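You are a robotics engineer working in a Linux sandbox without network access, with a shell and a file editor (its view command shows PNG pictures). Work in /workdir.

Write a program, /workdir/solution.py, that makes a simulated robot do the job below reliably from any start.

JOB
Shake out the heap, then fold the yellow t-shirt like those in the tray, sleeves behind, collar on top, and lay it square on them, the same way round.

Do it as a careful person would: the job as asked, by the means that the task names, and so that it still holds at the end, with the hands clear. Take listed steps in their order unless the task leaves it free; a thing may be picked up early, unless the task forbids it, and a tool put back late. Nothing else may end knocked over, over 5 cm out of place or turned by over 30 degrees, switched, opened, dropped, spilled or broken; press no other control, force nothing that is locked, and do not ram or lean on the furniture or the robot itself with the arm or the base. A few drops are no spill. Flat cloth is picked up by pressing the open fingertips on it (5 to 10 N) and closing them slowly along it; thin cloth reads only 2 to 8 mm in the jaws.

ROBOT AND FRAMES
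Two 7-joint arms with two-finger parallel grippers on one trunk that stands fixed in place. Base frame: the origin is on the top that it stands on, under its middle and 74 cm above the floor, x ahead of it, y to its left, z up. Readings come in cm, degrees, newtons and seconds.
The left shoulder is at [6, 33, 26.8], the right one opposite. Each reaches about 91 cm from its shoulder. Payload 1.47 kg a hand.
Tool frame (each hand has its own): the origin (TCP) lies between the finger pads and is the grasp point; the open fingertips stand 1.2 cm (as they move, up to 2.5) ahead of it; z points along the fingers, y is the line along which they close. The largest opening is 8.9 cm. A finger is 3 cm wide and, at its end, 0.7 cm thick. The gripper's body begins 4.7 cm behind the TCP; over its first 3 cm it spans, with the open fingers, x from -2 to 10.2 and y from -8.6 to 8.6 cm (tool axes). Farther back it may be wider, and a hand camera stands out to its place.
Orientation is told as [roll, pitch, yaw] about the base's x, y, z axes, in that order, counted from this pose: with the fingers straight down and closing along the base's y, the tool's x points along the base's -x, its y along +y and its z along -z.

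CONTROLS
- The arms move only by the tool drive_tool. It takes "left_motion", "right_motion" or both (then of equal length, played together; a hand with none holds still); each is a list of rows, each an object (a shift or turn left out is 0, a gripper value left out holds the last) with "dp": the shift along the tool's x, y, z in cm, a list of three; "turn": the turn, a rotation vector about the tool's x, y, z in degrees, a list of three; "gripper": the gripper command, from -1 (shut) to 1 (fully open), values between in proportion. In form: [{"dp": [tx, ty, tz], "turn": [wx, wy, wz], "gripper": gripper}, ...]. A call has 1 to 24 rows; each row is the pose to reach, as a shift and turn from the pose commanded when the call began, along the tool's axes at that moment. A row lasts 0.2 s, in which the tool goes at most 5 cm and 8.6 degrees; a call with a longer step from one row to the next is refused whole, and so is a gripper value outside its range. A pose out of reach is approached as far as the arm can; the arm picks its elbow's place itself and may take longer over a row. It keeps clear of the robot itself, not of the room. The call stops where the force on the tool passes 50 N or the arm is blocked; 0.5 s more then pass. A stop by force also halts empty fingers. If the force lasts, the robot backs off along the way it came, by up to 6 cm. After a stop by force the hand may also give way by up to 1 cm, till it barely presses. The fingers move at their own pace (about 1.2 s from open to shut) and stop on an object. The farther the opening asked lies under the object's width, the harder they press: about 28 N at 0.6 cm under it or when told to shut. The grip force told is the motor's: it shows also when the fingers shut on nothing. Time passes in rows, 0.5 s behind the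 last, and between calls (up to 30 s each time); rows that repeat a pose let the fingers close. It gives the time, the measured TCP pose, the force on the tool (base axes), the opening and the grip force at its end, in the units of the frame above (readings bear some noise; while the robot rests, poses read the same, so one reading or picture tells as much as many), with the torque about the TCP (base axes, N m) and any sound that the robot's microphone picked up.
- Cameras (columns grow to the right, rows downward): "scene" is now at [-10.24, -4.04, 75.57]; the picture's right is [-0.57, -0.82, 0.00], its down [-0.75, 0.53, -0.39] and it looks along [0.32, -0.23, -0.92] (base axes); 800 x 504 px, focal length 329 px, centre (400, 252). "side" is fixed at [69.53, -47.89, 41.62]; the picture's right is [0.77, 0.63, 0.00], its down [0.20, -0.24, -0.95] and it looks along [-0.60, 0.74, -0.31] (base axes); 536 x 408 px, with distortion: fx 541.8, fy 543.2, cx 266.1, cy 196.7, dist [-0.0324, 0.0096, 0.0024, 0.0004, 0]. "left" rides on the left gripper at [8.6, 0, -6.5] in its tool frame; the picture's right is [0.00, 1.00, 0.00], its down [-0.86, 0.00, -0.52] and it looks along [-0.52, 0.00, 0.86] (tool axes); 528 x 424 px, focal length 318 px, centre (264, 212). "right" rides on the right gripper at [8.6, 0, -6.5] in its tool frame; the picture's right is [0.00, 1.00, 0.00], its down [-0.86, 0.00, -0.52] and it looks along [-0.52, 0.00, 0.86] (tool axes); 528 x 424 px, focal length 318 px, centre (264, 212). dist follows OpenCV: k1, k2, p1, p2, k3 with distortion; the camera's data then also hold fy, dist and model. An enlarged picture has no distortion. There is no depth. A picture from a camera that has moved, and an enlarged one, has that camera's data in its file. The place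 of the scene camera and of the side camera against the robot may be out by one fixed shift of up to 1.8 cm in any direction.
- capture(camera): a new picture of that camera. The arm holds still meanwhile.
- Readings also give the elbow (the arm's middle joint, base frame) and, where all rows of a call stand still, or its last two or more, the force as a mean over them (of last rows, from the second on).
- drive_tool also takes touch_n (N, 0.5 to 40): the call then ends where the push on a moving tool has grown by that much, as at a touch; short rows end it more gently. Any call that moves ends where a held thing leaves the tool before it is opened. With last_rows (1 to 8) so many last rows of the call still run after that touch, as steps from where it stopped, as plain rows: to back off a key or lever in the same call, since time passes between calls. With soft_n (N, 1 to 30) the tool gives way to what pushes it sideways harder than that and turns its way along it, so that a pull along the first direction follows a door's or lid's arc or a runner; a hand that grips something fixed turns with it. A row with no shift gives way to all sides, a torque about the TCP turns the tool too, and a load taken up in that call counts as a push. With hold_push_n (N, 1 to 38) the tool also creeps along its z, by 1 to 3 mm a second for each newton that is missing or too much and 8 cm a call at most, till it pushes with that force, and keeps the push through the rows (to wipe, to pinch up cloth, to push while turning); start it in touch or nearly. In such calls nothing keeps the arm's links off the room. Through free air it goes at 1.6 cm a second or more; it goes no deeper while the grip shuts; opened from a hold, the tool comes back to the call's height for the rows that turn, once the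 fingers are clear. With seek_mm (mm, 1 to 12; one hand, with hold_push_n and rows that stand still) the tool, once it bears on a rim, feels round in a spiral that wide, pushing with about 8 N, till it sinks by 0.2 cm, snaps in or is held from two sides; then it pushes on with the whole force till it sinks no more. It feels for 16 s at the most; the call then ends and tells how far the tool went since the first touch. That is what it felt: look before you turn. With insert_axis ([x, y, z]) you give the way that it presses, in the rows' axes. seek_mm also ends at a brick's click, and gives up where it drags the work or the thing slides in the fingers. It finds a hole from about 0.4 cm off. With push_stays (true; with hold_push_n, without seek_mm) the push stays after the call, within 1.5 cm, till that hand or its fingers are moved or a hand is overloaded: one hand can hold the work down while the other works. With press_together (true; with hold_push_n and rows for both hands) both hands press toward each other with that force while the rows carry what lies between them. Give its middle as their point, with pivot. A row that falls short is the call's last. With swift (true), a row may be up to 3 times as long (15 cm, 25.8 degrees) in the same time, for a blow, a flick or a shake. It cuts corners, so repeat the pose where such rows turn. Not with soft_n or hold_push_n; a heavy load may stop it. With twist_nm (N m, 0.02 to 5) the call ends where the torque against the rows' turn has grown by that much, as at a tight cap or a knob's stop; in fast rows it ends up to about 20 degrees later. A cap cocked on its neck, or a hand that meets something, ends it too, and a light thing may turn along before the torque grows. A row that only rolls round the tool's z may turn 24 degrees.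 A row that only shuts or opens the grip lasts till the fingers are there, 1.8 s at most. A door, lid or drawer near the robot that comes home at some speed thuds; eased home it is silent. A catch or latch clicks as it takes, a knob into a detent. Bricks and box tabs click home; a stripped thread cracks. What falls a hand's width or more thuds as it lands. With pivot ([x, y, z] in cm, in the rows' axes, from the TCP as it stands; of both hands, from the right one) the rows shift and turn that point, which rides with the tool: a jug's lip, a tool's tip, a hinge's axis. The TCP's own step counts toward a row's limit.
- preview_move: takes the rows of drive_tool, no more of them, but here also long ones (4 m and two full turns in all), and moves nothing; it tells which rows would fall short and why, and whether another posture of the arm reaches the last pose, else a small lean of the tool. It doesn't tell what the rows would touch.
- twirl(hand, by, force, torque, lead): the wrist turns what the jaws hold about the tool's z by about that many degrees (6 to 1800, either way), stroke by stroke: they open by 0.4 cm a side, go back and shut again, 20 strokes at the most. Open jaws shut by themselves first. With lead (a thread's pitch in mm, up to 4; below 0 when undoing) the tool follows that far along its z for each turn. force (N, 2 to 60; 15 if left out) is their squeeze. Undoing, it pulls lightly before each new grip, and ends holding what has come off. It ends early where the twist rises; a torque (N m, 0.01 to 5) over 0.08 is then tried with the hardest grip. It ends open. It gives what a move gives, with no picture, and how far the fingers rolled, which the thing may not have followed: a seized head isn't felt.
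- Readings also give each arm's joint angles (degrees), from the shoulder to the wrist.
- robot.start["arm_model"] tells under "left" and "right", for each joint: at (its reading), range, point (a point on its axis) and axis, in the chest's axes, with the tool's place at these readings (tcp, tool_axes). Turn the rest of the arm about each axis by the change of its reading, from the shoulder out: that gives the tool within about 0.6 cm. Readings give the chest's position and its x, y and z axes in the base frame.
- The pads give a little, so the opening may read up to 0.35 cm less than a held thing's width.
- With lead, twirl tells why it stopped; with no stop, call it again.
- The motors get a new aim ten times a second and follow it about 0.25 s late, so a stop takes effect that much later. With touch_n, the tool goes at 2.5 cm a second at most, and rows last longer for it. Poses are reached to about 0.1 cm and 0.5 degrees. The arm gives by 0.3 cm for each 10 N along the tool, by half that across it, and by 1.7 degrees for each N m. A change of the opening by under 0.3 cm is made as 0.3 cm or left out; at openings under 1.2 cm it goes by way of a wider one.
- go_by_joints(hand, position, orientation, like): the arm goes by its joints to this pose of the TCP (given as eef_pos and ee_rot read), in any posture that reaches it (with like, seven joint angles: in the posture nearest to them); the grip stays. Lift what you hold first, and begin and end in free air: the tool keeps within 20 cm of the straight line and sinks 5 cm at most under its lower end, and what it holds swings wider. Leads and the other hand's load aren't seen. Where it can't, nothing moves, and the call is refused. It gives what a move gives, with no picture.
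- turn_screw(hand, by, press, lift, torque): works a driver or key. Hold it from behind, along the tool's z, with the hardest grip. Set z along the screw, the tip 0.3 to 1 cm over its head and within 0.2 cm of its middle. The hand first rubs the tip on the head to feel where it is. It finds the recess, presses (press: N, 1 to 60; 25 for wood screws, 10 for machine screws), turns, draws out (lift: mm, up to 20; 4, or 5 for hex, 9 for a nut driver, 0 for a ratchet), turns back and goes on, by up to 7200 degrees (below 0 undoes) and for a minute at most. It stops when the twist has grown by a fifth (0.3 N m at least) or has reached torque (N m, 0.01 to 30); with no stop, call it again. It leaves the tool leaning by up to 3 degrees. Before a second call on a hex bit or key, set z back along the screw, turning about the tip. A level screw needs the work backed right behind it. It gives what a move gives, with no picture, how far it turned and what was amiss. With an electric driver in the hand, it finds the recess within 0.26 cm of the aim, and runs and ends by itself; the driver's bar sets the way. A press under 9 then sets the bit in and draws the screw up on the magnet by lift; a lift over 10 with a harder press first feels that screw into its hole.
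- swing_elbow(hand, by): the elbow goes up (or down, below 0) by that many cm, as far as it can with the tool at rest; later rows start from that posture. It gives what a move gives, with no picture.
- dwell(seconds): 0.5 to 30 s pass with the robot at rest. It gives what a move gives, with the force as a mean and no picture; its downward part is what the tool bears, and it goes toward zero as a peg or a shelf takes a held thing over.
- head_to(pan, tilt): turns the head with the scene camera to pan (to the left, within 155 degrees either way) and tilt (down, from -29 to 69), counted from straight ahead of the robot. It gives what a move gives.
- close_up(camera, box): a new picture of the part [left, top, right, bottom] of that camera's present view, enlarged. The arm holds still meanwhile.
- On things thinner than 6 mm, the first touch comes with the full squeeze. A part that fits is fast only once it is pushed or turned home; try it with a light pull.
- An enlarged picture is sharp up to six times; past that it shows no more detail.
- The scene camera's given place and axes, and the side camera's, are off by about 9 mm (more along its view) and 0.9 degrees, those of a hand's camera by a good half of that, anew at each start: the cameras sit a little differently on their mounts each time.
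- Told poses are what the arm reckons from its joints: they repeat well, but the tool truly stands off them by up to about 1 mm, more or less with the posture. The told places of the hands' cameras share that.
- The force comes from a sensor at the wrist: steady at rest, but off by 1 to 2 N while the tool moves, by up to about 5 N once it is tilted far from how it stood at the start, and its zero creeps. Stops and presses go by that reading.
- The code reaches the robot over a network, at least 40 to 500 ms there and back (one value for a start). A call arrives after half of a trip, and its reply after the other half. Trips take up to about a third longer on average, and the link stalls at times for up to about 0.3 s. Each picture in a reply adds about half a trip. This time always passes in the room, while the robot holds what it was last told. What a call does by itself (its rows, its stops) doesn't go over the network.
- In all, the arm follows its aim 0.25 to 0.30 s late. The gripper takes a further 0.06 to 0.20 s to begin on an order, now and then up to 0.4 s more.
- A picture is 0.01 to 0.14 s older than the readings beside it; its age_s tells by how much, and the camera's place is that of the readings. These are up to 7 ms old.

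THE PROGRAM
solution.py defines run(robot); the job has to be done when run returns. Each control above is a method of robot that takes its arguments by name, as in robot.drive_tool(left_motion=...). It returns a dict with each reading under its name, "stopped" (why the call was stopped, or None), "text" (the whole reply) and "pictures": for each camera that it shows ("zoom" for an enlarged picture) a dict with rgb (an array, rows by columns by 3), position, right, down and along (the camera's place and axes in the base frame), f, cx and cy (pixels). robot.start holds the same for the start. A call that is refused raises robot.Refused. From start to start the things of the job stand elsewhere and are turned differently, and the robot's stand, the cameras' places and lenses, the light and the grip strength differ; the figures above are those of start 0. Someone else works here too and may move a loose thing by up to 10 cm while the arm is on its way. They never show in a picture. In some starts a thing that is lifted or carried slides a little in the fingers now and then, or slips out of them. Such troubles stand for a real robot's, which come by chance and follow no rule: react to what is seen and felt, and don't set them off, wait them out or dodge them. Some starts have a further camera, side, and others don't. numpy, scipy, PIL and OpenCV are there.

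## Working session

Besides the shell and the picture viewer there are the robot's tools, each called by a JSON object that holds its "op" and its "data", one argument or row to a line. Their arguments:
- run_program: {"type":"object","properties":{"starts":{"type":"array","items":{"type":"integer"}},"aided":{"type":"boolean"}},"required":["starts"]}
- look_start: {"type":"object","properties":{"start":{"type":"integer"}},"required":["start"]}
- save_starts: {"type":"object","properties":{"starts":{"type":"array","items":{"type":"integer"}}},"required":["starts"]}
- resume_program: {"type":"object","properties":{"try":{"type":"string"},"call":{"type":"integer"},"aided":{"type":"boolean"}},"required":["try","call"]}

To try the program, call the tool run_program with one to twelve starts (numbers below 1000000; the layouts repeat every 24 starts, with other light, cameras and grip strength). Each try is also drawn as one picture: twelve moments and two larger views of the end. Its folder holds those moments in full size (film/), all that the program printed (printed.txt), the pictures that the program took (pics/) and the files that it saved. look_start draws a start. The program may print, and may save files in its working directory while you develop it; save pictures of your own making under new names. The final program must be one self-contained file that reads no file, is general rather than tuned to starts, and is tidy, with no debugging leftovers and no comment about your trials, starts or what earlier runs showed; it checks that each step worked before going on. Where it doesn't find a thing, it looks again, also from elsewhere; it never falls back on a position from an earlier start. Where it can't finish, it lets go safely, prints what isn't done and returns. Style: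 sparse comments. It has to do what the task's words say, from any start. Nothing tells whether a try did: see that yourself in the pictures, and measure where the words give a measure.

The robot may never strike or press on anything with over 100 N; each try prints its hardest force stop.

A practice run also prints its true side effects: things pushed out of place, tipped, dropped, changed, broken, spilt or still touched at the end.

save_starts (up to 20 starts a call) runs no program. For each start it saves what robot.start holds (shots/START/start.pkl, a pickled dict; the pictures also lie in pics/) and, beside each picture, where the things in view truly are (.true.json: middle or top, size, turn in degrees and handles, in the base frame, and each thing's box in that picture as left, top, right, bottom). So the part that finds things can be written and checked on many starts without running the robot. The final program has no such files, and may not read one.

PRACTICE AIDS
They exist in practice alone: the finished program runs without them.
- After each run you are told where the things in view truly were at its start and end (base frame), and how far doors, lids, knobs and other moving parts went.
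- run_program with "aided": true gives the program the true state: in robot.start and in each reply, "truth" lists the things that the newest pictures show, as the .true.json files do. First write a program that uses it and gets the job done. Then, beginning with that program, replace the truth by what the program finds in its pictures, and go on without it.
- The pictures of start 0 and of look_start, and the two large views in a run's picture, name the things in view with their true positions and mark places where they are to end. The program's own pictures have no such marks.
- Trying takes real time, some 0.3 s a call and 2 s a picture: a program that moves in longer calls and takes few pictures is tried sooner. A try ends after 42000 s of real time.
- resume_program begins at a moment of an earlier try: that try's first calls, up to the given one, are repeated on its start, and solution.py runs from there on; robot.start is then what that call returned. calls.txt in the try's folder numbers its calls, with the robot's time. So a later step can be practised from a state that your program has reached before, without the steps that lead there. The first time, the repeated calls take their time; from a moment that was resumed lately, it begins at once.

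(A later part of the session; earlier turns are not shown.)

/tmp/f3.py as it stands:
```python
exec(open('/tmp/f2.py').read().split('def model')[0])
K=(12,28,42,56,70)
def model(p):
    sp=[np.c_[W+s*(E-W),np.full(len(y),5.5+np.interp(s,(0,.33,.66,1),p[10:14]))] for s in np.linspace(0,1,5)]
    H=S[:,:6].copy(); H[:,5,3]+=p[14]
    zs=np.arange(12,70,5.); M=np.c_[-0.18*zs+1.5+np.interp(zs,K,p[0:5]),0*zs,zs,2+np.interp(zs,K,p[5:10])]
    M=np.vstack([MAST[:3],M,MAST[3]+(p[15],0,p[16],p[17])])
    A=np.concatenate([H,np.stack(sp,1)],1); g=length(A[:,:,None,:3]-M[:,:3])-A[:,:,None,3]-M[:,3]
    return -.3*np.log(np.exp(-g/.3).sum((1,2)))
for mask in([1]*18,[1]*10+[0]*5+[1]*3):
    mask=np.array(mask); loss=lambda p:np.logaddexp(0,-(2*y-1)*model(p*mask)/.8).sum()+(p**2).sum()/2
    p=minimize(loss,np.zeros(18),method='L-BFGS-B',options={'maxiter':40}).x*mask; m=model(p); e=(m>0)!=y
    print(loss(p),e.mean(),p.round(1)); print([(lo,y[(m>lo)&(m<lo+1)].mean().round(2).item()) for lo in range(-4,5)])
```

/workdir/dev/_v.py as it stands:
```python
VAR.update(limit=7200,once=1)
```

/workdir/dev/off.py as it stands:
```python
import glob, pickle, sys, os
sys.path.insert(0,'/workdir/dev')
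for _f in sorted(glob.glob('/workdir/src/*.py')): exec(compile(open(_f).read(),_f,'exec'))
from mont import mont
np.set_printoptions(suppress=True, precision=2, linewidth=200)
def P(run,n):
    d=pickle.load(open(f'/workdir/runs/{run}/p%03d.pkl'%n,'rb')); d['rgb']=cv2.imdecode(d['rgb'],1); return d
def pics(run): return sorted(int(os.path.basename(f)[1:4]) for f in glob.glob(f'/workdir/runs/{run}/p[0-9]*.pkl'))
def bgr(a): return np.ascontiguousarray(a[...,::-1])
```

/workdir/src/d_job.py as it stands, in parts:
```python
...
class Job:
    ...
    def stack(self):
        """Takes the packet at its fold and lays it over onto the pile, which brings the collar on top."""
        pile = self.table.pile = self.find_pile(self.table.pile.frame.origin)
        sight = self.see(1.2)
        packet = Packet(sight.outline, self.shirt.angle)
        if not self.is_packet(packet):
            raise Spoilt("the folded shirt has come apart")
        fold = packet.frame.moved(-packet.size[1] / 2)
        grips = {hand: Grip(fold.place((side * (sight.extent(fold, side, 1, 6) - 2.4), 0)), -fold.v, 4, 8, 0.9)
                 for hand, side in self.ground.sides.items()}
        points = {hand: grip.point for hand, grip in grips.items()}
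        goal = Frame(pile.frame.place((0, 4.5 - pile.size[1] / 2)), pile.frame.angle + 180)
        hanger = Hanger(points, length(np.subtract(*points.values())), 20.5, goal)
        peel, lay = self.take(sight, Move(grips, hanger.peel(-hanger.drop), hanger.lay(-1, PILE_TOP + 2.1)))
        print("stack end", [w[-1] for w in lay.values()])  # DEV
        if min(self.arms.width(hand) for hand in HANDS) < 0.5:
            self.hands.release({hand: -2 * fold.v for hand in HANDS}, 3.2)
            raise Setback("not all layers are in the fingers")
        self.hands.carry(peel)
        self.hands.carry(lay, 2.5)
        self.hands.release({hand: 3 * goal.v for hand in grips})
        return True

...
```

```bash
cd /workdir && cat src/b_vision.py
```

```text
def disc(radius):
    return cv2.getStructuringElement(cv2.MORPH_ELLIPSE, (2 * max(int(radius), 1) + 1,) * 2)


def grid(x_range, y_range, step):
    return np.stack(np.meshgrid(np.arange(*x_range, step), np.arange(*y_range, step), indexing="ij"), -1)


class Frame:
    """A frame on the table: v runs along the given bearing, u to the right of it."""

    def __init__(self, origin, angle):
        self.origin, self.angle = np.array(origin, float), float(angle)
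        self.u, self.v = direction(angle - 90), direction(angle)

    def place(self, uv):
        return self.origin + np.asarray(uv, float) @ np.array([self.u, self.v])

    def local(self, xy):
        return (np.asarray(xy) - self.origin) @ np.array([self.u, self.v]).T

    def moved(self, along, across=0.0):
        return Frame(self.place((across, along)), self.angle)

    def toward(self, other, share):
        return Frame(self.origin + share * (other.origin - self.origin), self.angle + share * (other.angle - self.angle))


def between(left, right):
    """The frame midway between two points, with u toward the right one."""
    return Frame((left + right) / 2, wrap(bearing(right - left) + 90))


class View:
    """A head camera picture; the correction is a turn and shift on the mount and a fixed shift."""

    def __init__(self, picture, correction, gains=1.0):
        self.picture, self.gains = picture, gains
        axes = np.array([picture[key] for key in ("right", "down", "along")]).T
        self.axes = axes @ Rotation.from_rotvec(correction[:3], degrees=True).as_matrix()
        self.position = picture["position"] + axes @ correction[3:6] + correction[6:]
        self.focal, self.centre = picture["f"], np.array([picture["cx"], picture["cy"]])

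    @property
    def rgb(self):
        return (self.picture["rgb"] * self.gains / 255).astype(np.float32)

    def project(self, points):
        local = (np.asarray(points, float) - self.position) @ self.axes
        return self.centre + self.focal * local[..., :2] / np.maximum(local[..., 2:], 1.0)

    def unproject(self, pixels, z):
        rays = lifted((np.asarray(pixels) - self.centre) / self.focal, 1) @ self.axes.T
        return (self.position + rays * (z - self.position[2]) / np.minimum(rays[..., 2:], -0.01))[..., :2]

    def scale(self, point):
        return self.focal / ((np.asarray(point) - self.position) @ self.axes[:, 2])

    def sample(self, image, points, outside=0.0):
        pixels = self.project(points)
        return ndimage.map_coordinates(image.astype(np.float32), [pixels[..., 1], pixels[..., 0]],
                                       order=1, cval=outside)

    def colours(self):
        hue, saturation, value = cv2.split(cv2.cvtColor(cv2.GaussianBlur(self.rgb, (0, 0), 1), cv2.COLOR_RGB2HSV))
        lit = value > 0.12
        return {"yellow": lit & (hue > 37) & (hue < 68) & (saturation > 0.35) & (hue + 30 * saturation > 60),
                "shaded": lit & (hue > 31) & (hue < 68) & (hue + 30 * saturation > 56) & (saturation > 0.35),
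                "green": lit & (hue > 85) & (hue < 175) & (saturation > 0.12),
                "blue": lit & (hue > 190) & (hue < 250) & (saturation > 0.25),
                "red": (value > 0.4) & ((hue < 18) | (hue > 345)) & (saturation > 0.53)}

    def blobs(self, mask, z):
        """The outlines on the plane z of the mask's patches."""
        contours, _ = cv2.findContours(mask.astype(np.uint8), cv2.RETR_EXTERNAL, cv2.CHAIN_APPROX_NONE)
        shapes = [self.unproject(contour[:, 0], z) for contour in contours if len(contour) > 40]
        return [Outline(shape) for shape in shapes if length(shape).max() < 130]


class Outline:
    """A closed anticlockwise curve on the table, evenly sampled."""
    STEP = 0.25

    def __init__(self, points, smooth=1.0):
        points = np.asarray(points, float)
        area = cv2.contourArea(points.astype(np.float32), oriented=True)
        closed = np.vstack([points, points[:1]])[::1 if area > 0 else -1]
        run = np.r_[0, np.cumsum(length(np.diff(closed, axis=0)))]
        marks = np.linspace(0, run[-1], max(int(run[-1] / self.STEP), 8), endpoint=False)
        even = np.stack([np.interp(marks, run, column) for column in closed.T], -1)
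        self.points = ndimage.gaussian_filter1d(even, smooth, axis=0, mode="wrap")
        self.area = abs(area)
        moments = cv2.moments(self.points.astype(np.float32))
        self.centre = np.array([moments["m10"], moments["m01"]]) / max(moments["m00"], 1e-6)
        self.normals = self.outward(0.75)
        self.tree = cKDTree(self.points)

    def ahead(self, distance):
        return np.roll(self.points, -int(round(distance / self.STEP)), axis=0)

    def outward(self, span):
        return unit(self.ahead(span) - self.ahead(-span))[:, ::-1] * (1, -1)

    def bends(self, span):
        """The turn at each point, positive at outer corners."""
        return wrap(bearing(self.ahead(span) - self.points) - bearing(self.points - self.ahead(-span)))

    def outside(self, points):
        """Signed distance, positive outside."""
        distance, index = self.tree.query(points)
        return distance * np.sign(np.sum((points - self.points[index]) * self.normals[index], -1) + 1e-9)


class Head:
    def __init__(self, arms):
        self.arms = arms
        self.correction, self.gains = np.zeros(9), np.ones(3)
        self.sightings = []
        self.aim = self.wide = None

    def view(self, picture):
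        return View(picture, self.correction, self.gains)

    def look(self, pan=0.0, tilt=62.0):
        if self.aim != (pan, tilt):
            self.arms.call("head_to", pan=float(pan), tilt=float(tilt))
            self.aim = (pan, tilt)
        self.wide = self.arms.call("capture", camera="scene")["pictures"]["scene"]
        return self.view(self.wide)

    def shows(self, xy):
        pixels = self.view(self.wide).project(lifted(xy, 0.6))
        return np.all((pixels > 3) & (pixels < np.array(self.wide["rgb"].shape[1::-1]) - 4))

    def zoom(self, points, border):
        """An enlarged view of the points with a border in cm."""
        view, points = self.view(self.wide), np.atleast_2d(points)
        size = np.array(self.wide["rgb"].shape[1::-1])
        pixels = view.project(points)
        extent = np.ptp(pixels, axis=0) + 2 * border * view.scale(points.mean(0))
        half = size * np.clip((extent / size).max(), 1 / 5.5, 0.98) / 2
        middle = np.clip((pixels.min(0) + pixels.max(0)) / 2, half, size - half)
        box = [int(edge) for edge in (*(middle - half), *(middle + half))]
        return self.view(self.arms.call("close_up", camera="scene", box=box)["pictures"]["zoom"])

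    def balance_white(self):
        """Takes the white of the robot's own shoulders as neutral."""
        view = View(self.wide, self.correction)
        spots = np.vstack([lifted(grid((-2, 2), (-2, 2), 0.25).reshape(-1, 2) + SHOULDER[hand][:2], 30)
                           for hand in HANDS])
        white = np.array([np.median(view.sample(channel, spots)) for channel in cv2.split(view.rgb)])
        self.gains = np.clip(white.mean() / np.maximum(white, 0.01), 0.8, 1.25)

    def sight_fingertips(self, hand):
        """Finds the shut black fingertips and refits the camera's correction to the sightings that agree."""
        at = self.arms.at(hand)
        view = self.zoom(at_tips(at)[:3], 7)
        clearness, pixel = find_fingertips(view, at)
        if clearness < 0.6:
            return
        self.sightings.append((clearness, view.picture, at_tips(at)[:3], pixel))
        self.sightings.sort(key=lambda sighting: -sighting[0])
        while True:
            self.correction = least_squares(lambda guess: np.r_[self.misses(guess).ravel() / 0.1, guess / 1.5],
                                            np.zeros(9)).x
            if length(self.misses(self.correction)).max() < 0.25:
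                return
            self.sightings.pop()

    def misses(self, correction):
        views = [(View(picture, correction), tip, pixel) for _, picture, tip, pixel in self.sightings]
        return np.array([(view.project(tip) - pixel) / view.scale(tip) for view, tip, pixel in views])


def find_fingertips(view, at):
    """How clearly the colourless fingertips stand out, and at which pixel."""
    tip = at_tips(at)[:3]
    scale, expected = view.scale(tip), view.project(tip)
    reach = int(4 * scale)

    def silhouette(back):
        corners = [(x * wide, y * thick, z) for x in (-1, 1) for y in (-1, 1)
                   for wide, thick, z in ((1.3, 0.6, 0), (1.55, 0.7, -0.3), (1.55, 0.7, -back))]
        pixels = view.project(tip + np.array(corners) @ tool_axes(at).T) - expected + reach
        hull = cv2.convexHull(np.round(16 * pixels).astype(np.int32))
        return cv2.fillConvexPoly(np.zeros((2 * reach + 1,) * 2, np.uint8), hull, 1, shift=4)

    inner = silhouette(1.5)
    rim = cv2.dilate(inner, disc(0.5 * scale)) & ~silhouette(5.0)
    rgb = cv2.GaussianBlur(view.rgb, (0, 0), 1.5)
    colour = np.log(np.clip(np.ptp(rgb, axis=-1) + 0.3 * np.maximum(rgb.max(-1) - 0.3, 0), 0.05, 0.16))
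    contrast = cv2.filter2D(colour, -1, rim / rim.sum() - inner / inner.sum())
    rows, columns = np.indices(contrast.shape)
    contrast[np.hypot(columns - expected[0], rows - expected[1]) > 4.5 * scale] = 0
    _, best, _, pixel = cv2.minMaxLoc(contrast)
    return best, np.array(pixel, float)


class Table:
    """The top's edges, where the wood's warm colour falls off, and the things on it as obstacles."""

    def __init__(self, ahead, astern=None):
        def edge(view, angle, span, nearest):
            red, _, blue = cv2.split(cv2.GaussianBlur(view.rgb, (0, 0), 1))
            warmth = 0.7 * np.log(np.maximum(red - blue, 0.04)) + 0.3 * np.log(red + 0.02)
            lines = view.sample(warmth, lifted(Frame((0, 0), angle).place(grid(span, (nearest, 110), 0.5)), 0), np.nan)
            drops = ndimage.correlate1d(lines, np.clip(np.arange(7, -8, -1), -3, 3) / 18, axis=1)
            drop = np.percentile(np.nan_to_num(drops), 45, axis=0)
            found = np.flatnonzero((drop > 0.17) & (drop == ndimage.maximum_filter1d(drop, 21)))
            return nearest + found[0] / 2 if len(found) else 110.0

        self.front = edge(ahead, 0, (-28, 28), 25)
        self.left = edge(ahead, 90, (24, min(self.front, 60) - 1), 36)
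        self.right = edge(ahead, -90, (1 - min(self.front, 60), -24), 36)
        self.back = edge(astern, 180, (-20, 20), 55) if astern else 5.0
        self.pile = None

    def inside(self, xy):
        x, y = np.moveaxis(xy, -1, 0)
        return np.min([self.front - x, self.back + x, self.left - y, self.right + y], axis=0)

    def clear(self, xy):
        """Distance from the tray, the arms' feet and the mast's foot."""
        xy = np.asarray(xy, float)
        beyond = np.abs(self.pile.frame.local(xy)) - self.pile.size / 2 - 3.3
        tray = length(np.maximum(beyond, 0)) + np.minimum(beyond.max(-1), 0)
        return np.min([tray, length(xy) - 5] + [length(xy - SHOULDER[hand][:2]) - 6.5 for hand in HANDS], axis=0)


class Packet:
    """The rectangle round a folded shirt; v points to the end nearest the given bearing."""

    def __init__(self, outline, near):
        def bulk(angle):
            sides = np.abs(outline.normals @ direction(angle)) < 0.3
            base = outline.normals @ direction(angle) < -0.95
            return wrap(4 * (bearing(outline.outward(2.5)[sides | base]) - angle)) / 4

        angle = cv2.minAreaRect(outline.points.astype(np.float32))[2]
        angle += 90 * round(wrap(near - angle) / 90)
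        for _ in range(2):
            off = np.sort(bulk(angle))
            angle += off[len(off) // 5:len(off) - len(off) // 5].mean() if len(off) else 0
        local = Frame((0, 0), angle).local(outline.points)
        self.frame = Frame(Frame((0, 0), angle).place((local.min(0) + local.max(0)) / 2), angle)
        self.size = np.ptp(local, axis=0)
        self.outline = outline
        self.fill = outline.area / self.size.prod()


def find_pile(view, z):
    """The top shirt of the pile, with v toward its collar: the end with the neck's hollow."""
    mask = cv2.morphologyEx(view.colours()["green"].astype(np.uint8), cv2.MORPH_OPEN, disc(1))
    for outline in view.blobs(cv2.morphologyEx(mask, cv2.MORPH_CLOSE, disc(2)), z):
        _, size, angle = cv2.minAreaRect(outline.points.astype(np.float32))
        if min(size) > 14 and max(size) < 32 and outline.area > 0.75 * np.prod(size) and length(outline.centre) < 80:
            def hollow(packet):
                end = np.stack([np.linspace(-0.45, 0.45, 19), np.full(19, 0.5)], -1) * packet.size
                return outline.outside(packet.frame.place(end)).mean()
            lengthwise = angle + (90 if size[1] > size[0] else 0)
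            return max((Packet(outline, lengthwise + turn) for turn in (0, 180)), key=hollow)
    return None


def find_shirt(view, table, z=0.6):
    """The shirt's outline; on the pile only its lit top counts, as the tray's wood resembles it in shade."""
    colours = view.colours()
    scale = view.focal / 80
    sure = cv2.morphologyEx(colours["yellow"].astype(np.uint8), cv2.MORPH_OPEN, disc(0.4 * scale))
    near = cv2.distanceTransform(1 - sure, cv2.DIST_L2, 3) < 2.5 * scale
    yellow = near & (colours["shaded"] | colours["blue"] | colours["red"]) if z < PILE_TOP else sure
    yellow = cv2.morphologyEx(yellow.astype(np.uint8), cv2.MORPH_CLOSE, disc(0.25 * scale))
    yellow = cv2.morphologyEx(yellow, cv2.MORPH_OPEN, disc(0.25 * scale))
    found = [outline for outline in view.blobs(yellow, z) if outline.area > 80 and table.inside(outline.centre) > -8]

    def solid(outline):
        inner = outline.centre + np.multiply.outer((0.2, 0.4, 0.6), outline.points - outline.centre)
        return view.sample(sure, lifted(inner, z)).mean()

    return max((outline for outline in found if solid(outline) > 0.4), key=lambda o: o.area, default=None)


def hemmed(view, outline, z=0.6):
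    """For each outline point, how clearly a stitch line runs along the edge a hem's width inside."""
    depths = np.arange(0.3, 2.8, 0.05)
    points = outline.points[:, None] - outline.outward(1.0)[:, None] * depths[:, None]
    profile = view.sample(np.log(view.rgb[..., :2].mean(-1) + 0.02), lifted(points, z))
    profile = ndimage.gaussian_filter(profile, (1.2, 1.0), mode=("wrap", "nearest"))
    groove = np.minimum(profile[:, :-12], profile[:, 12:]) - profile[:, 6:-6]
    depth = groove[:, 6:32].max(1)
    stitched = (depth > 0.07) & (depth < 0.45) & (np.abs(outline.bends(1.0)) < 35)
    return ndimage.uniform_filter1d(stitched.astype(float), 21, mode="wrap")


HALF_SHIRT = np.array([(0, 0), (15.9, 0), (15.9, 27.5), (18.9, 26), (24.5, 35.2), (13.4, 40.6),
                       (6.2, 43), (4.8, 44), (0, 42)])
SHIRT = Outline(np.vstack([HALF_SHIRT, HALF_SHIRT[-2:0:-1] * (-1, 1)])).points[::4]
BODY = SHIRT[(np.abs(SHIRT[:, 0]) < 12.5) | (SHIRT[:, 1] < 24)]
PILE_TOP = 4.4


class Sight:
    """The yellow shirt as one enlarged picture shows it."""

    def __init__(self, view, outline):
        self.view, self.outline = view, outline
        self.hemmed = hemmed(view, outline)

    def has_moved(self, view, table):
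        """Whether a later view, in which the arms may hide some of the shirt, shows it elsewhere."""
        now = find_shirt(view, table)
        return now is not None and np.sum(self.outline.outside(now.points) > 1.8) * now.STEP > 8

    def on_pile(self, pile):
        """The folded shirt on the pile; it is thickest at its fold, and its far edges are seen at their top."""
        outline, pixels = self.outline, self.view.project(lifted(self.outline.points, PILE_TOP + 2))
        thickness = np.interp(pile.frame.local(outline.points)[:, 1], (-9, 5, 12), (2.6, 2.0, 0.4))
        far = np.sum(outline.outward(3) * unit(outline.points - self.view.position[:2]), -1)
        heights = PILE_TOP + 0.3 + thickness * (0.6 + 0.4 * np.clip(2 * far, -1, 1))
        return Packet(Outline(self.view.unproject(pixels, heights[:, None])), pile.frame.angle)

    def chest_print(self):
        """The points, four to a square cm, at which the print on the chest shows."""
        points = grid((-30, 30), (-30, 30), 0.5).reshape(-1, 2) + self.outline.centre
        hull = Outline(cv2.convexHull(self.outline.points.astype(np.float32))[:, 0])
        points, colours = points[hull.outside(points) < 0], self.view.colours()
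        return points[self.view.sample(colours["blue"] | colours["red"], lifted(points, 0.6)) > 0.5]

    def face_up(self):
        return len(self.chest_print()) > 45

    def cuffs(self):
        """For each outline point, how much it looks like the middle of a cuff that lies free."""
        outline = self.outline
        normals = outline.outward(1.5)

        def recedes(start, end):
            return np.clip(np.sum(unit(outline.ahead(start) - outline.ahead(end)) * normals, -1), 0, 0.85) / 0.85

        free = np.max([(0.4 + recedes(span, span + 2.5)) * (0.4 + recedes(-span, -span - 2.5)) for span in (4, 5.5)], 0)
        straight = 1 / (1 + (outline.bends(2.0) / 45) ** 2)
        outlying = length(outline.points - outline.centre)
        outlying /= outlying.max()
        return ndimage.uniform_filter1d((self.hemmed + 0.2) * free / 2 * straight * outlying, 9, mode="wrap")

    def edge(self, index):
        return self.outline.points[index], self.outline.outward(1.5)[index]

    def edge_near(self, xy):
        return self.edge(self.outline.tree.query(xy)[1])

    def fit(self, frame, model, reach=6.0):
        """Slides the model onto the outline."""
        outline = self.outline
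        for limit in np.geomspace(reach, 0.6, 24):
            points = frame.place(model)
            distance, index = outline.tree.query(points)
            weight = 1 / (1 + (distance / limit) ** 2)
            normals, arms = outline.normals[index], points - frame.origin
            slopes = np.c_[normals, np.radians(arms[:, 0] * normals[:, 1] - arms[:, 1] * normals[:, 0])]
            gaps = np.sum((outline.points[index] - points) * normals, -1)
            step = np.linalg.lstsq(np.vstack([slopes * weight[:, None], np.eye(3) / 2]),
                                   np.r_[gaps * weight, 0, 0, 0], rcond=None)[0]
            frame = Frame(frame.origin + step[:2], frame.angle + step[2])
        return frame

    def misfit(self, frame, model):
        return np.abs(self.outline.outside(frame.place(model)))

    def hem_side(self, known=None):
        """The frame in the middle of a long, straight, hemmed stretch of the outline, if there is one."""
        outline, likely = self.outline, self.hemmed
        if known:
            likely = np.maximum(likely, np.all(np.abs(known.local(outline.points)) < (17, 2.5), -1))
        level = likely * (np.abs(outline.bends(3.0)) < 35)
        run = ndimage.uniform_filter1d(level, int(24 / outline.STEP), mode="wrap") * (np.abs(outline.bends(11)) < 30)
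        middle = run.argmax()
        return Frame(outline.points[middle], bearing(-outline.outward(10)[middle])) if run[middle] > 0.55 else None

    def hem(self, known=None):
        """The shirt's frame and the two ends of its hem, if most of the hem lies straight."""
        frame = self.hem_side(known)
        if frame is None:
            return None
        near = np.roll(self.outline.points, 90 - self.outline.tree.query(frame.origin)[1], axis=0)[:180]
        start, end = (np.argmax(frame.local(near) @ (side, -1)) for side in (-1, 1))
        frame = between(near[start], near[end])
        straight = np.abs(frame.local(near[start:end])[:, 1]).max(initial=0) < 2.8
        return (frame, near[[start, end]]) if straight and 21 < length(near[end] - near[start]) < 35 else None

    def outermost(self, frame, side, low, high):
        """The u, counted outward, and the v of the cloth's farthest point to one side between two heights."""
        local = frame.local(self.outline.points) * (side, 1)
        return max(local[(local[:, 1] > low) & (local[:, 1] < high)].tolist(), default=(0, low))

    def extent(self, frame, side, low, high):
        return self.outermost(frame, side, low, high)[0]
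```

```bash
cd /workdir && cat dev/build.sh dev/f3.py dev/ev.sh; ls; ls -d */038*; python3 dev/se.py 3 600 038_start36:0:9
```

```text
#!/bin/bash
# build.sh [experiment file]; without one, builds the clean program
cd /workdir
if [ -z "$1" ]; then cat src/*.py | grep -v "# DEV" > solution.py; else
(cat src/*.py dev/hook.py; python3 dev/ids.py; cat "$@"; cat <<'X'

def run(robot):
    out=sys.stdout; sys.stdout=open('log.txt','w',buffering=1)
    try: experiment(Logged(robot))
    except Exception:
        import traceback; traceback.print_exc(file=sys.stdout)
    sys.stdout.close(); sys.stdout=out
X
) > solution.py; fi
python3 -c "import ast;ast.parse(open('solution.py').read())"
VAR={}
def skip(stage): return False
def checkpoint(J,stage):
    if time.time()-J.arms.robot.t0>VAR.get('limit',7000): raise KeyboardInterrupt
def restart(J):
    if VAR.get('once'): raise KeyboardInterrupt
def finish(robot):
    print('END',[(t['name'],t['centre'],t.get('corners'),t.get('top_z')) for t in robot.dwell(seconds=.5).get('truth',[]) if 'yellow' in t['name'] or 'green' in t['name']])
main=run
def experiment(robot):
    try: main(robot)
    except KeyboardInterrupt: print('TIME')
    finish(robot)
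#!/bin/bash
# ev.sh run [pattern] : events only
for r in /workdir/runs/$1*; do echo "== $(basename $r) $(grep '^#' $r/log.txt | tail -1 | grep -o 'T[0-9]* t [0-9.]*')"; awk '/^#/{n=$1; if($0~/ t [0-9.]+ [a-zA-Z]/)print; next} /^     [lrT] /{next} {print n,$0}' $r/log.txt | sed 's/array//g; s/  */ /g; s/\([0-9]\.[0-9][0-9]\)[0-9]*/\1/g; s/, approached as far as the arm can//' | grep -v "route margin [3-9]" | grep -E "${2:-.}" | cut -c1-${3:-170}; done
dev
pics
runs
shots
solution.py
src
start0
view
runs/038_start36
7
```

View /workdir/view/a.jpg

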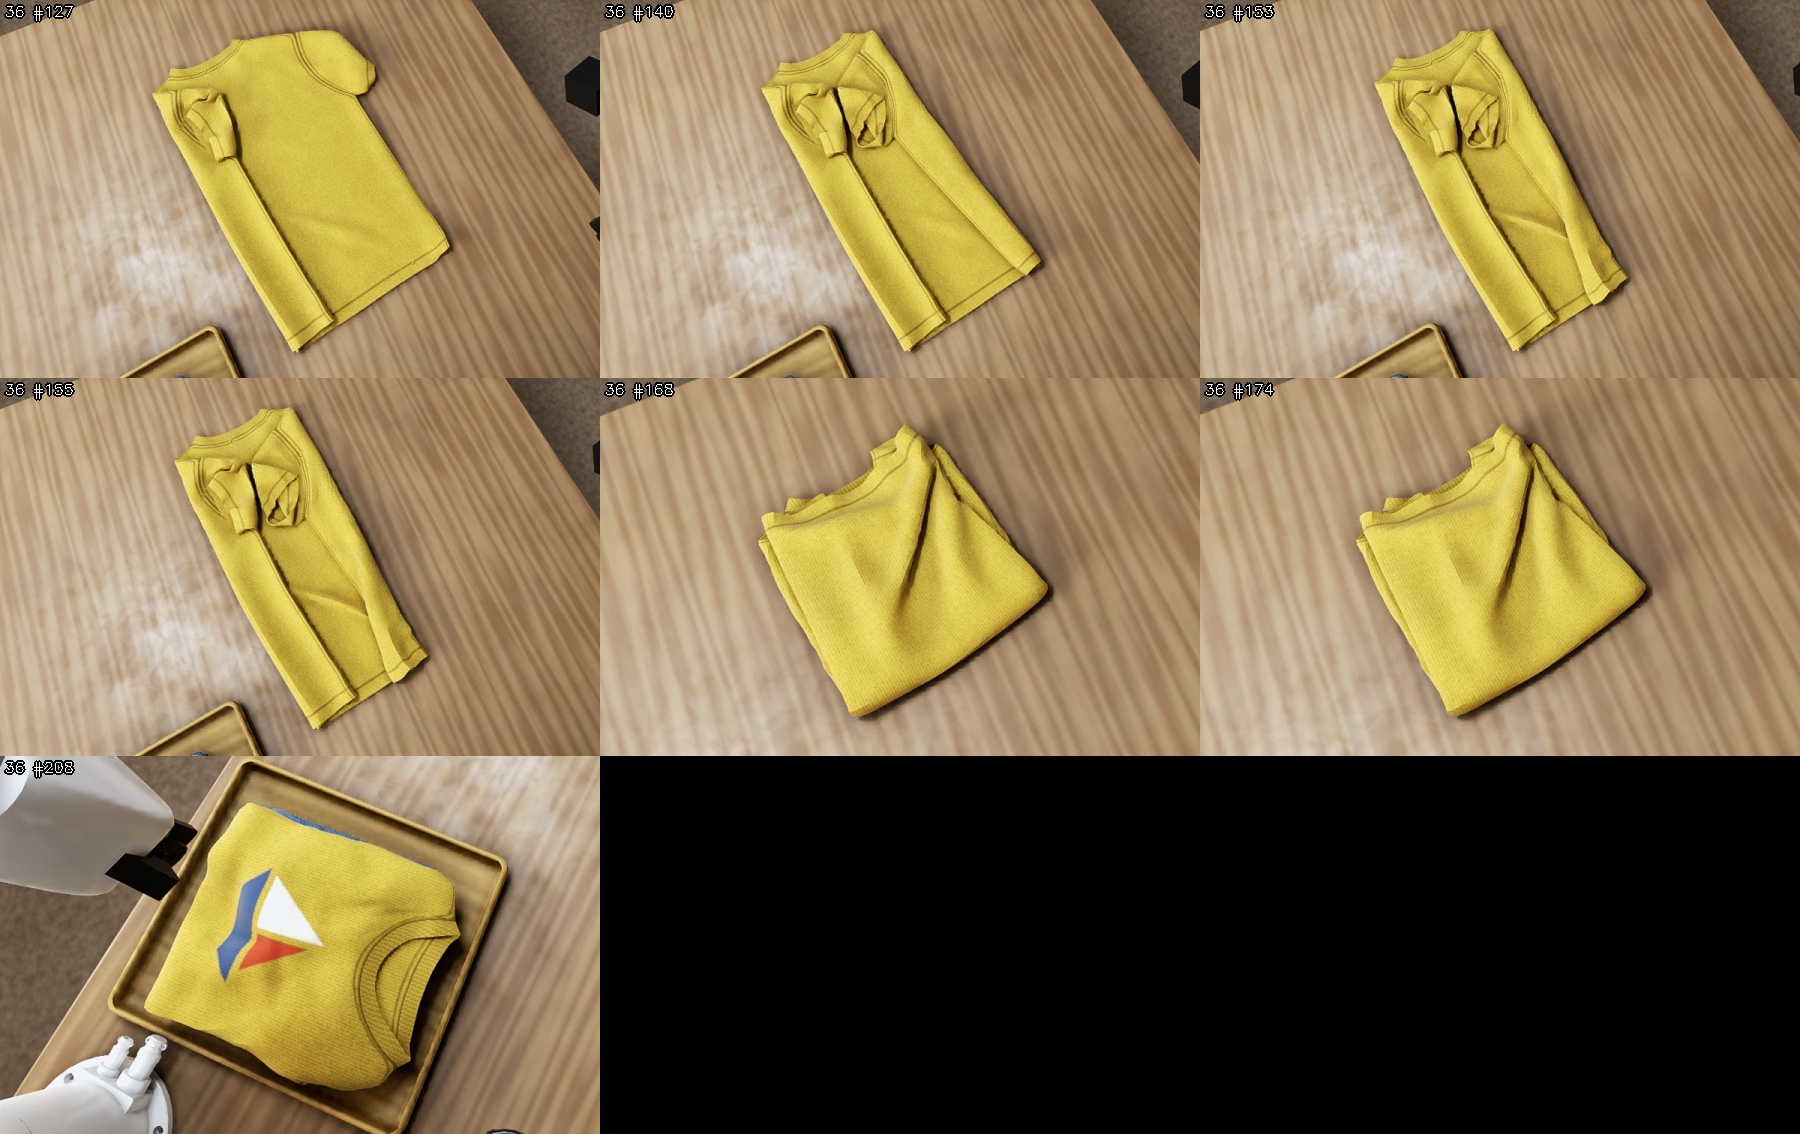

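```bash
cd /workdir && python3 dev/tr.py 035; python3 dev/tr.py 030; grep -n "goal = Frame(pile" dev/src_v5/d_job.py
```

```text
289 201 ( -7.3 -11.3 6.5) (  8.4 -10.0 5.9) (-10.0   8.8 4.3) (  7.8   9.9 5.3) neck [-1.2 10.4] 4.8 c [-0.2 -1.3] 6.1 top 8.3 own [[-4, 5], [4, 8], [-3, 1], [-3, 3]] est [0.  0.2] 1.0
290 198 ( -7.9 -11.4 6.0) (  7.7 -10.5 7.4) ( -9.5   7.6 4.7) (  8.2   9.6 5.2) neck [-0.7 10. ] 4.8 c [-0.3 -2.3] 6.0 top 8.4 own [[-6, 7], [3, 6], [3, 0], [1, 1]] est [-0.1  0. ] 0.8
292 187 ( -7.3 -10.8 6.3) (  7.6 -11.0 6.5) ( -9.6  10.0 5.2) (  7.4  11.3 5.0) neck [-0.7 11.5] 4.8 c [ 0.3 -1. ] 5.9 top 7.9 own [[-6, 7], [5, 6], [5, 3], [2, 4]] est [-0.1 -0.2] 0.7
293 203 ( -7.4 -11.2 6.4) (  7.5 -10.6 5.5) ( -8.5   9.1 5.1) (  9.1   9.5 5.9) neck [-1.5  9.8] 4.8 c [-0.  -1.3] 6.0 top 8.4 own [[-3, 8], [4, 9], [2, 1], [-2, 0]] est [-0.1  0.2] 0.9
295 205 ( -7.4 -11.1 5.5) (  8.5  -9.7 5.7) (-10.2   8.4 4.9) (  8.5   9.6 5.1) neck [-1.3 10. ] 4.8 c [-0.  -1.1] 6.1 top 8.6 own [[-6, 8], [6, 7], [3, 2], [1, 1]] est [0. 0.] 0.5
298 201 ( -8.3 -12.1 5.9) (  7.5 -12.5 6.3) ( -9.5   7.5 4.8) (  8.5   8.0 5.2) neck [-0.6  9. ] 4.8 c [-0.3 -2.8] 6.0 top 8.5 own [[-4, 6], [2, 6], [-1, -1], [-2, 0]] est [0.  0.1] 0.3
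299 340 ( -8.3 -12.1 6.3) (  8.3 -12.1 6.7) ( -9.0   7.8 5.6) (  8.8   7.7 5.0) neck [0.9 8.9] 4.8 c [ 0.3 -2.7] 5.9 top 8.1 own [[-4, 6], [4, 6], [3, 1], [0, 0]] est [-0.1  0.1] 0.3
301 202 ( -7.8 -11.7 5.4) (  9.2 -11.1 5.5) (-10.2   7.3 5.6) (  8.4   9.5 5.3) neck [-0.7  9.7] 4.8 c [ 0.2 -2. ] 5.8 top 7.9 own [[-6, 7], [3, 6], [2, -2], [0, 0]] est [0. 0.] 1.0
302 202 ( -7.9 -12.0 6.5) (  7.9 -11.0 5.8) ( -7.8   7.3 5.0) (  8.8   8.6 5.1) neck [-0.1  9.1] 4.8 c [ 0.5 -2.5] 6.1 top 8.5 own [[-4, 6], [4, 7], [5, 4], [1, -2]] est [-0.1  0.3] 1.2
305 198 ( -7.8 -11.8 5.9) (  7.8 -10.4 7.4) (-10.5   7.7 4.4) (  7.1  10.1 5.7) neck [-1.7 10.1] 4.8 c [-0.3 -2. ] 6.0 top 8.2 own [[-4, 5], [5, 6], [3, 0], [-4, 0]] est [0.1 0.2] 0.7
307 201 ( -8.2 -11.9 7.1) (  7.7 -10.8 6.4) ( -9.0   8.0 5.1) (  6.4   9.1 6.7) neck [-1.9  8.2] 4.8 c [-0.5 -2.4] 6.2 top 8.8 own [[-2, 7], [1, 7], [3, 0], [-1, 3]] est [-0.1 -0.1] 0.8
309 202 ( -8.3 -13.0 6.8) (  7.3 -10.8 6.1) ( -9.9   7.2 5.6) (  5.9   7.9 5.4) neck [-2.8  7. ] 5.1 c [-0.5 -3.5] 6.0 top 9.5 own [[-4, 5], [4, 5], [-1, -2], [0, 0]] est [-0.1 -0.2] 1.2
  6 170 ( -8.1 -11.2 5.4) (  9.0 -10.5 7.8) ( -9.5   8.2 5.4) (  5.6  12.2 4.3) neck [ 0.1 11. ] 4.8 c [ 0.1 -2. ] 6.1 top 9.0 own [[-7, 5], [5, 5], [2, 4], [1, 1]] est [0.1 0.2] 0.6
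 16 171 ( -8.4 -10.6 6.9) (  8.7 -10.1 8.0) (-10.6   8.2 4.0) (  6.9  10.7 5.0) neck [-2.1 10.7] 4.8 c [-0.5 -1.5] 6.2 top 8.8 own [[-7, 5], [4, 5], [2, 1], [-1, 1]] est [-0.1  0.1] 1.3
 18 145 ( -9.1 -10.2 8.5) (  9.7  -9.3 8.6) (-10.4   9.6 4.4) (  8.2  11.9 4.3) neck [-1.8 12. ] 4.2 c [-0.2 -1.2] 6.0 top 9.3 own [[-5, 4], [8, 5], [0, 2], [-4, 1]] est [0.4 0.7] -0.2
 23 171 ( -9.0 -10.6 6.3) ( 10.0  -9.5 7.0) ( -8.3   9.9 4.7) (  8.4  11.0 5.0) neck [ 0.5 11.5] 4.7 c [ 0.2 -1. ] 6.3 top 8.6 own [[-10, 5], [6, 6], [3, 1], [-1, 4]] est [ 0.1 -0. ] 0.3
 27 138 ( -8.3 -10.6 7.5) (  9.0  -9.9 6.2) ( -8.6  10.5 4.6) ( 10.0   9.4 4.8) neck [ 0.3 11.4] 4.7 c [ 0.1 -1. ] 6.0 top 8.3 own [[-6, 6], [5, 6], [-1, 2], [-3, 1]] est [0.2 0.6] 1.0
 32 170 ( -7.6 -13.1 7.3) (  9.1 -10.6 8.1) (-11.1   7.1 4.4) (  5.8  10.2 5.4) neck [-2.7 10. ] 4.8 c [-0.  -2.5] 6.0 top 8.4 own [[-8, 4], [6, 4], [4, 3], [2, 3]] est [0.  0.1] 1.2
 36 173 ( -7.7 -11.9 7.0) (  8.3 -11.0 7.1) ( -9.9   9.2 3.6) (  6.6  10.6 5.7) neck [-4.9  9.6] 4.8 c [-0.3 -2.3] 6.1 top 8.8 own [[-8, 3], [8, 5], [4, 5], [-3, 1]] est [-0.1  0.1] 0.9
 44 143 ( -8.5 -10.6 6.7) ( 10.5  -9.5 7.2) ( -9.2  10.7 4.4) (  8.3  10.2 5.4) neck [-1.3 11.9] 4.5 c [-0.1 -1.3] 6.2 top 8.8 own [[-6, 4], [4, 4], [1, 2], [-5, 1]] est [0.5 0.2] 1.8
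 46 156 ( -8.3 -10.2 6.4) (  8.1 -10.8 7.0) ( -9.9  10.0 3.8) (  6.7  11.3 5.6) neck [-1.1 12. ] 4.2 c [-0.6 -1.3] 6.2 top 8.6 own [[-6, 7], [2, 3], [-2, 2], [3, 5]] est [-0.1  0.3] 0.8
 57 144 ( -8.3 -10.7 7.3) (  8.8  -9.8 8.1) ( -9.0  11.6 4.1) (  8.8  10.9 4.3) neck [-2.  11.9] 3.6 c [-0.3 -0.8] 6.1 top 8.8 own [[-5, 6], [4, 5], [-1, 4], [-7, 5]] est [0.1 0.9] 1.6
312:        goal = Frame(pile.frame.place((0, 3.7 - pile.size[1] / 2)), pile.frame.angle + 180)
```

```bash
cd /workdir && sed -i 's/(0, 4.5 - pile.size\[1\] \/ 2)/(0, 4 - pile.size[1] \/ 2)/' src/d_job.py && grep -n "goal = Frame(pile" src/d_job.py && echo "VAR.update(limit=6500,once=1)" > dev/_v.py; dev/build.sh dev/f3.py dev/_v.py; cp -r src dev/src_v6
```

```text
325:        goal = Frame(pile.frame.place((0, 4 - pile.size[1] / 2)), pile.frame.angle + 180)
```

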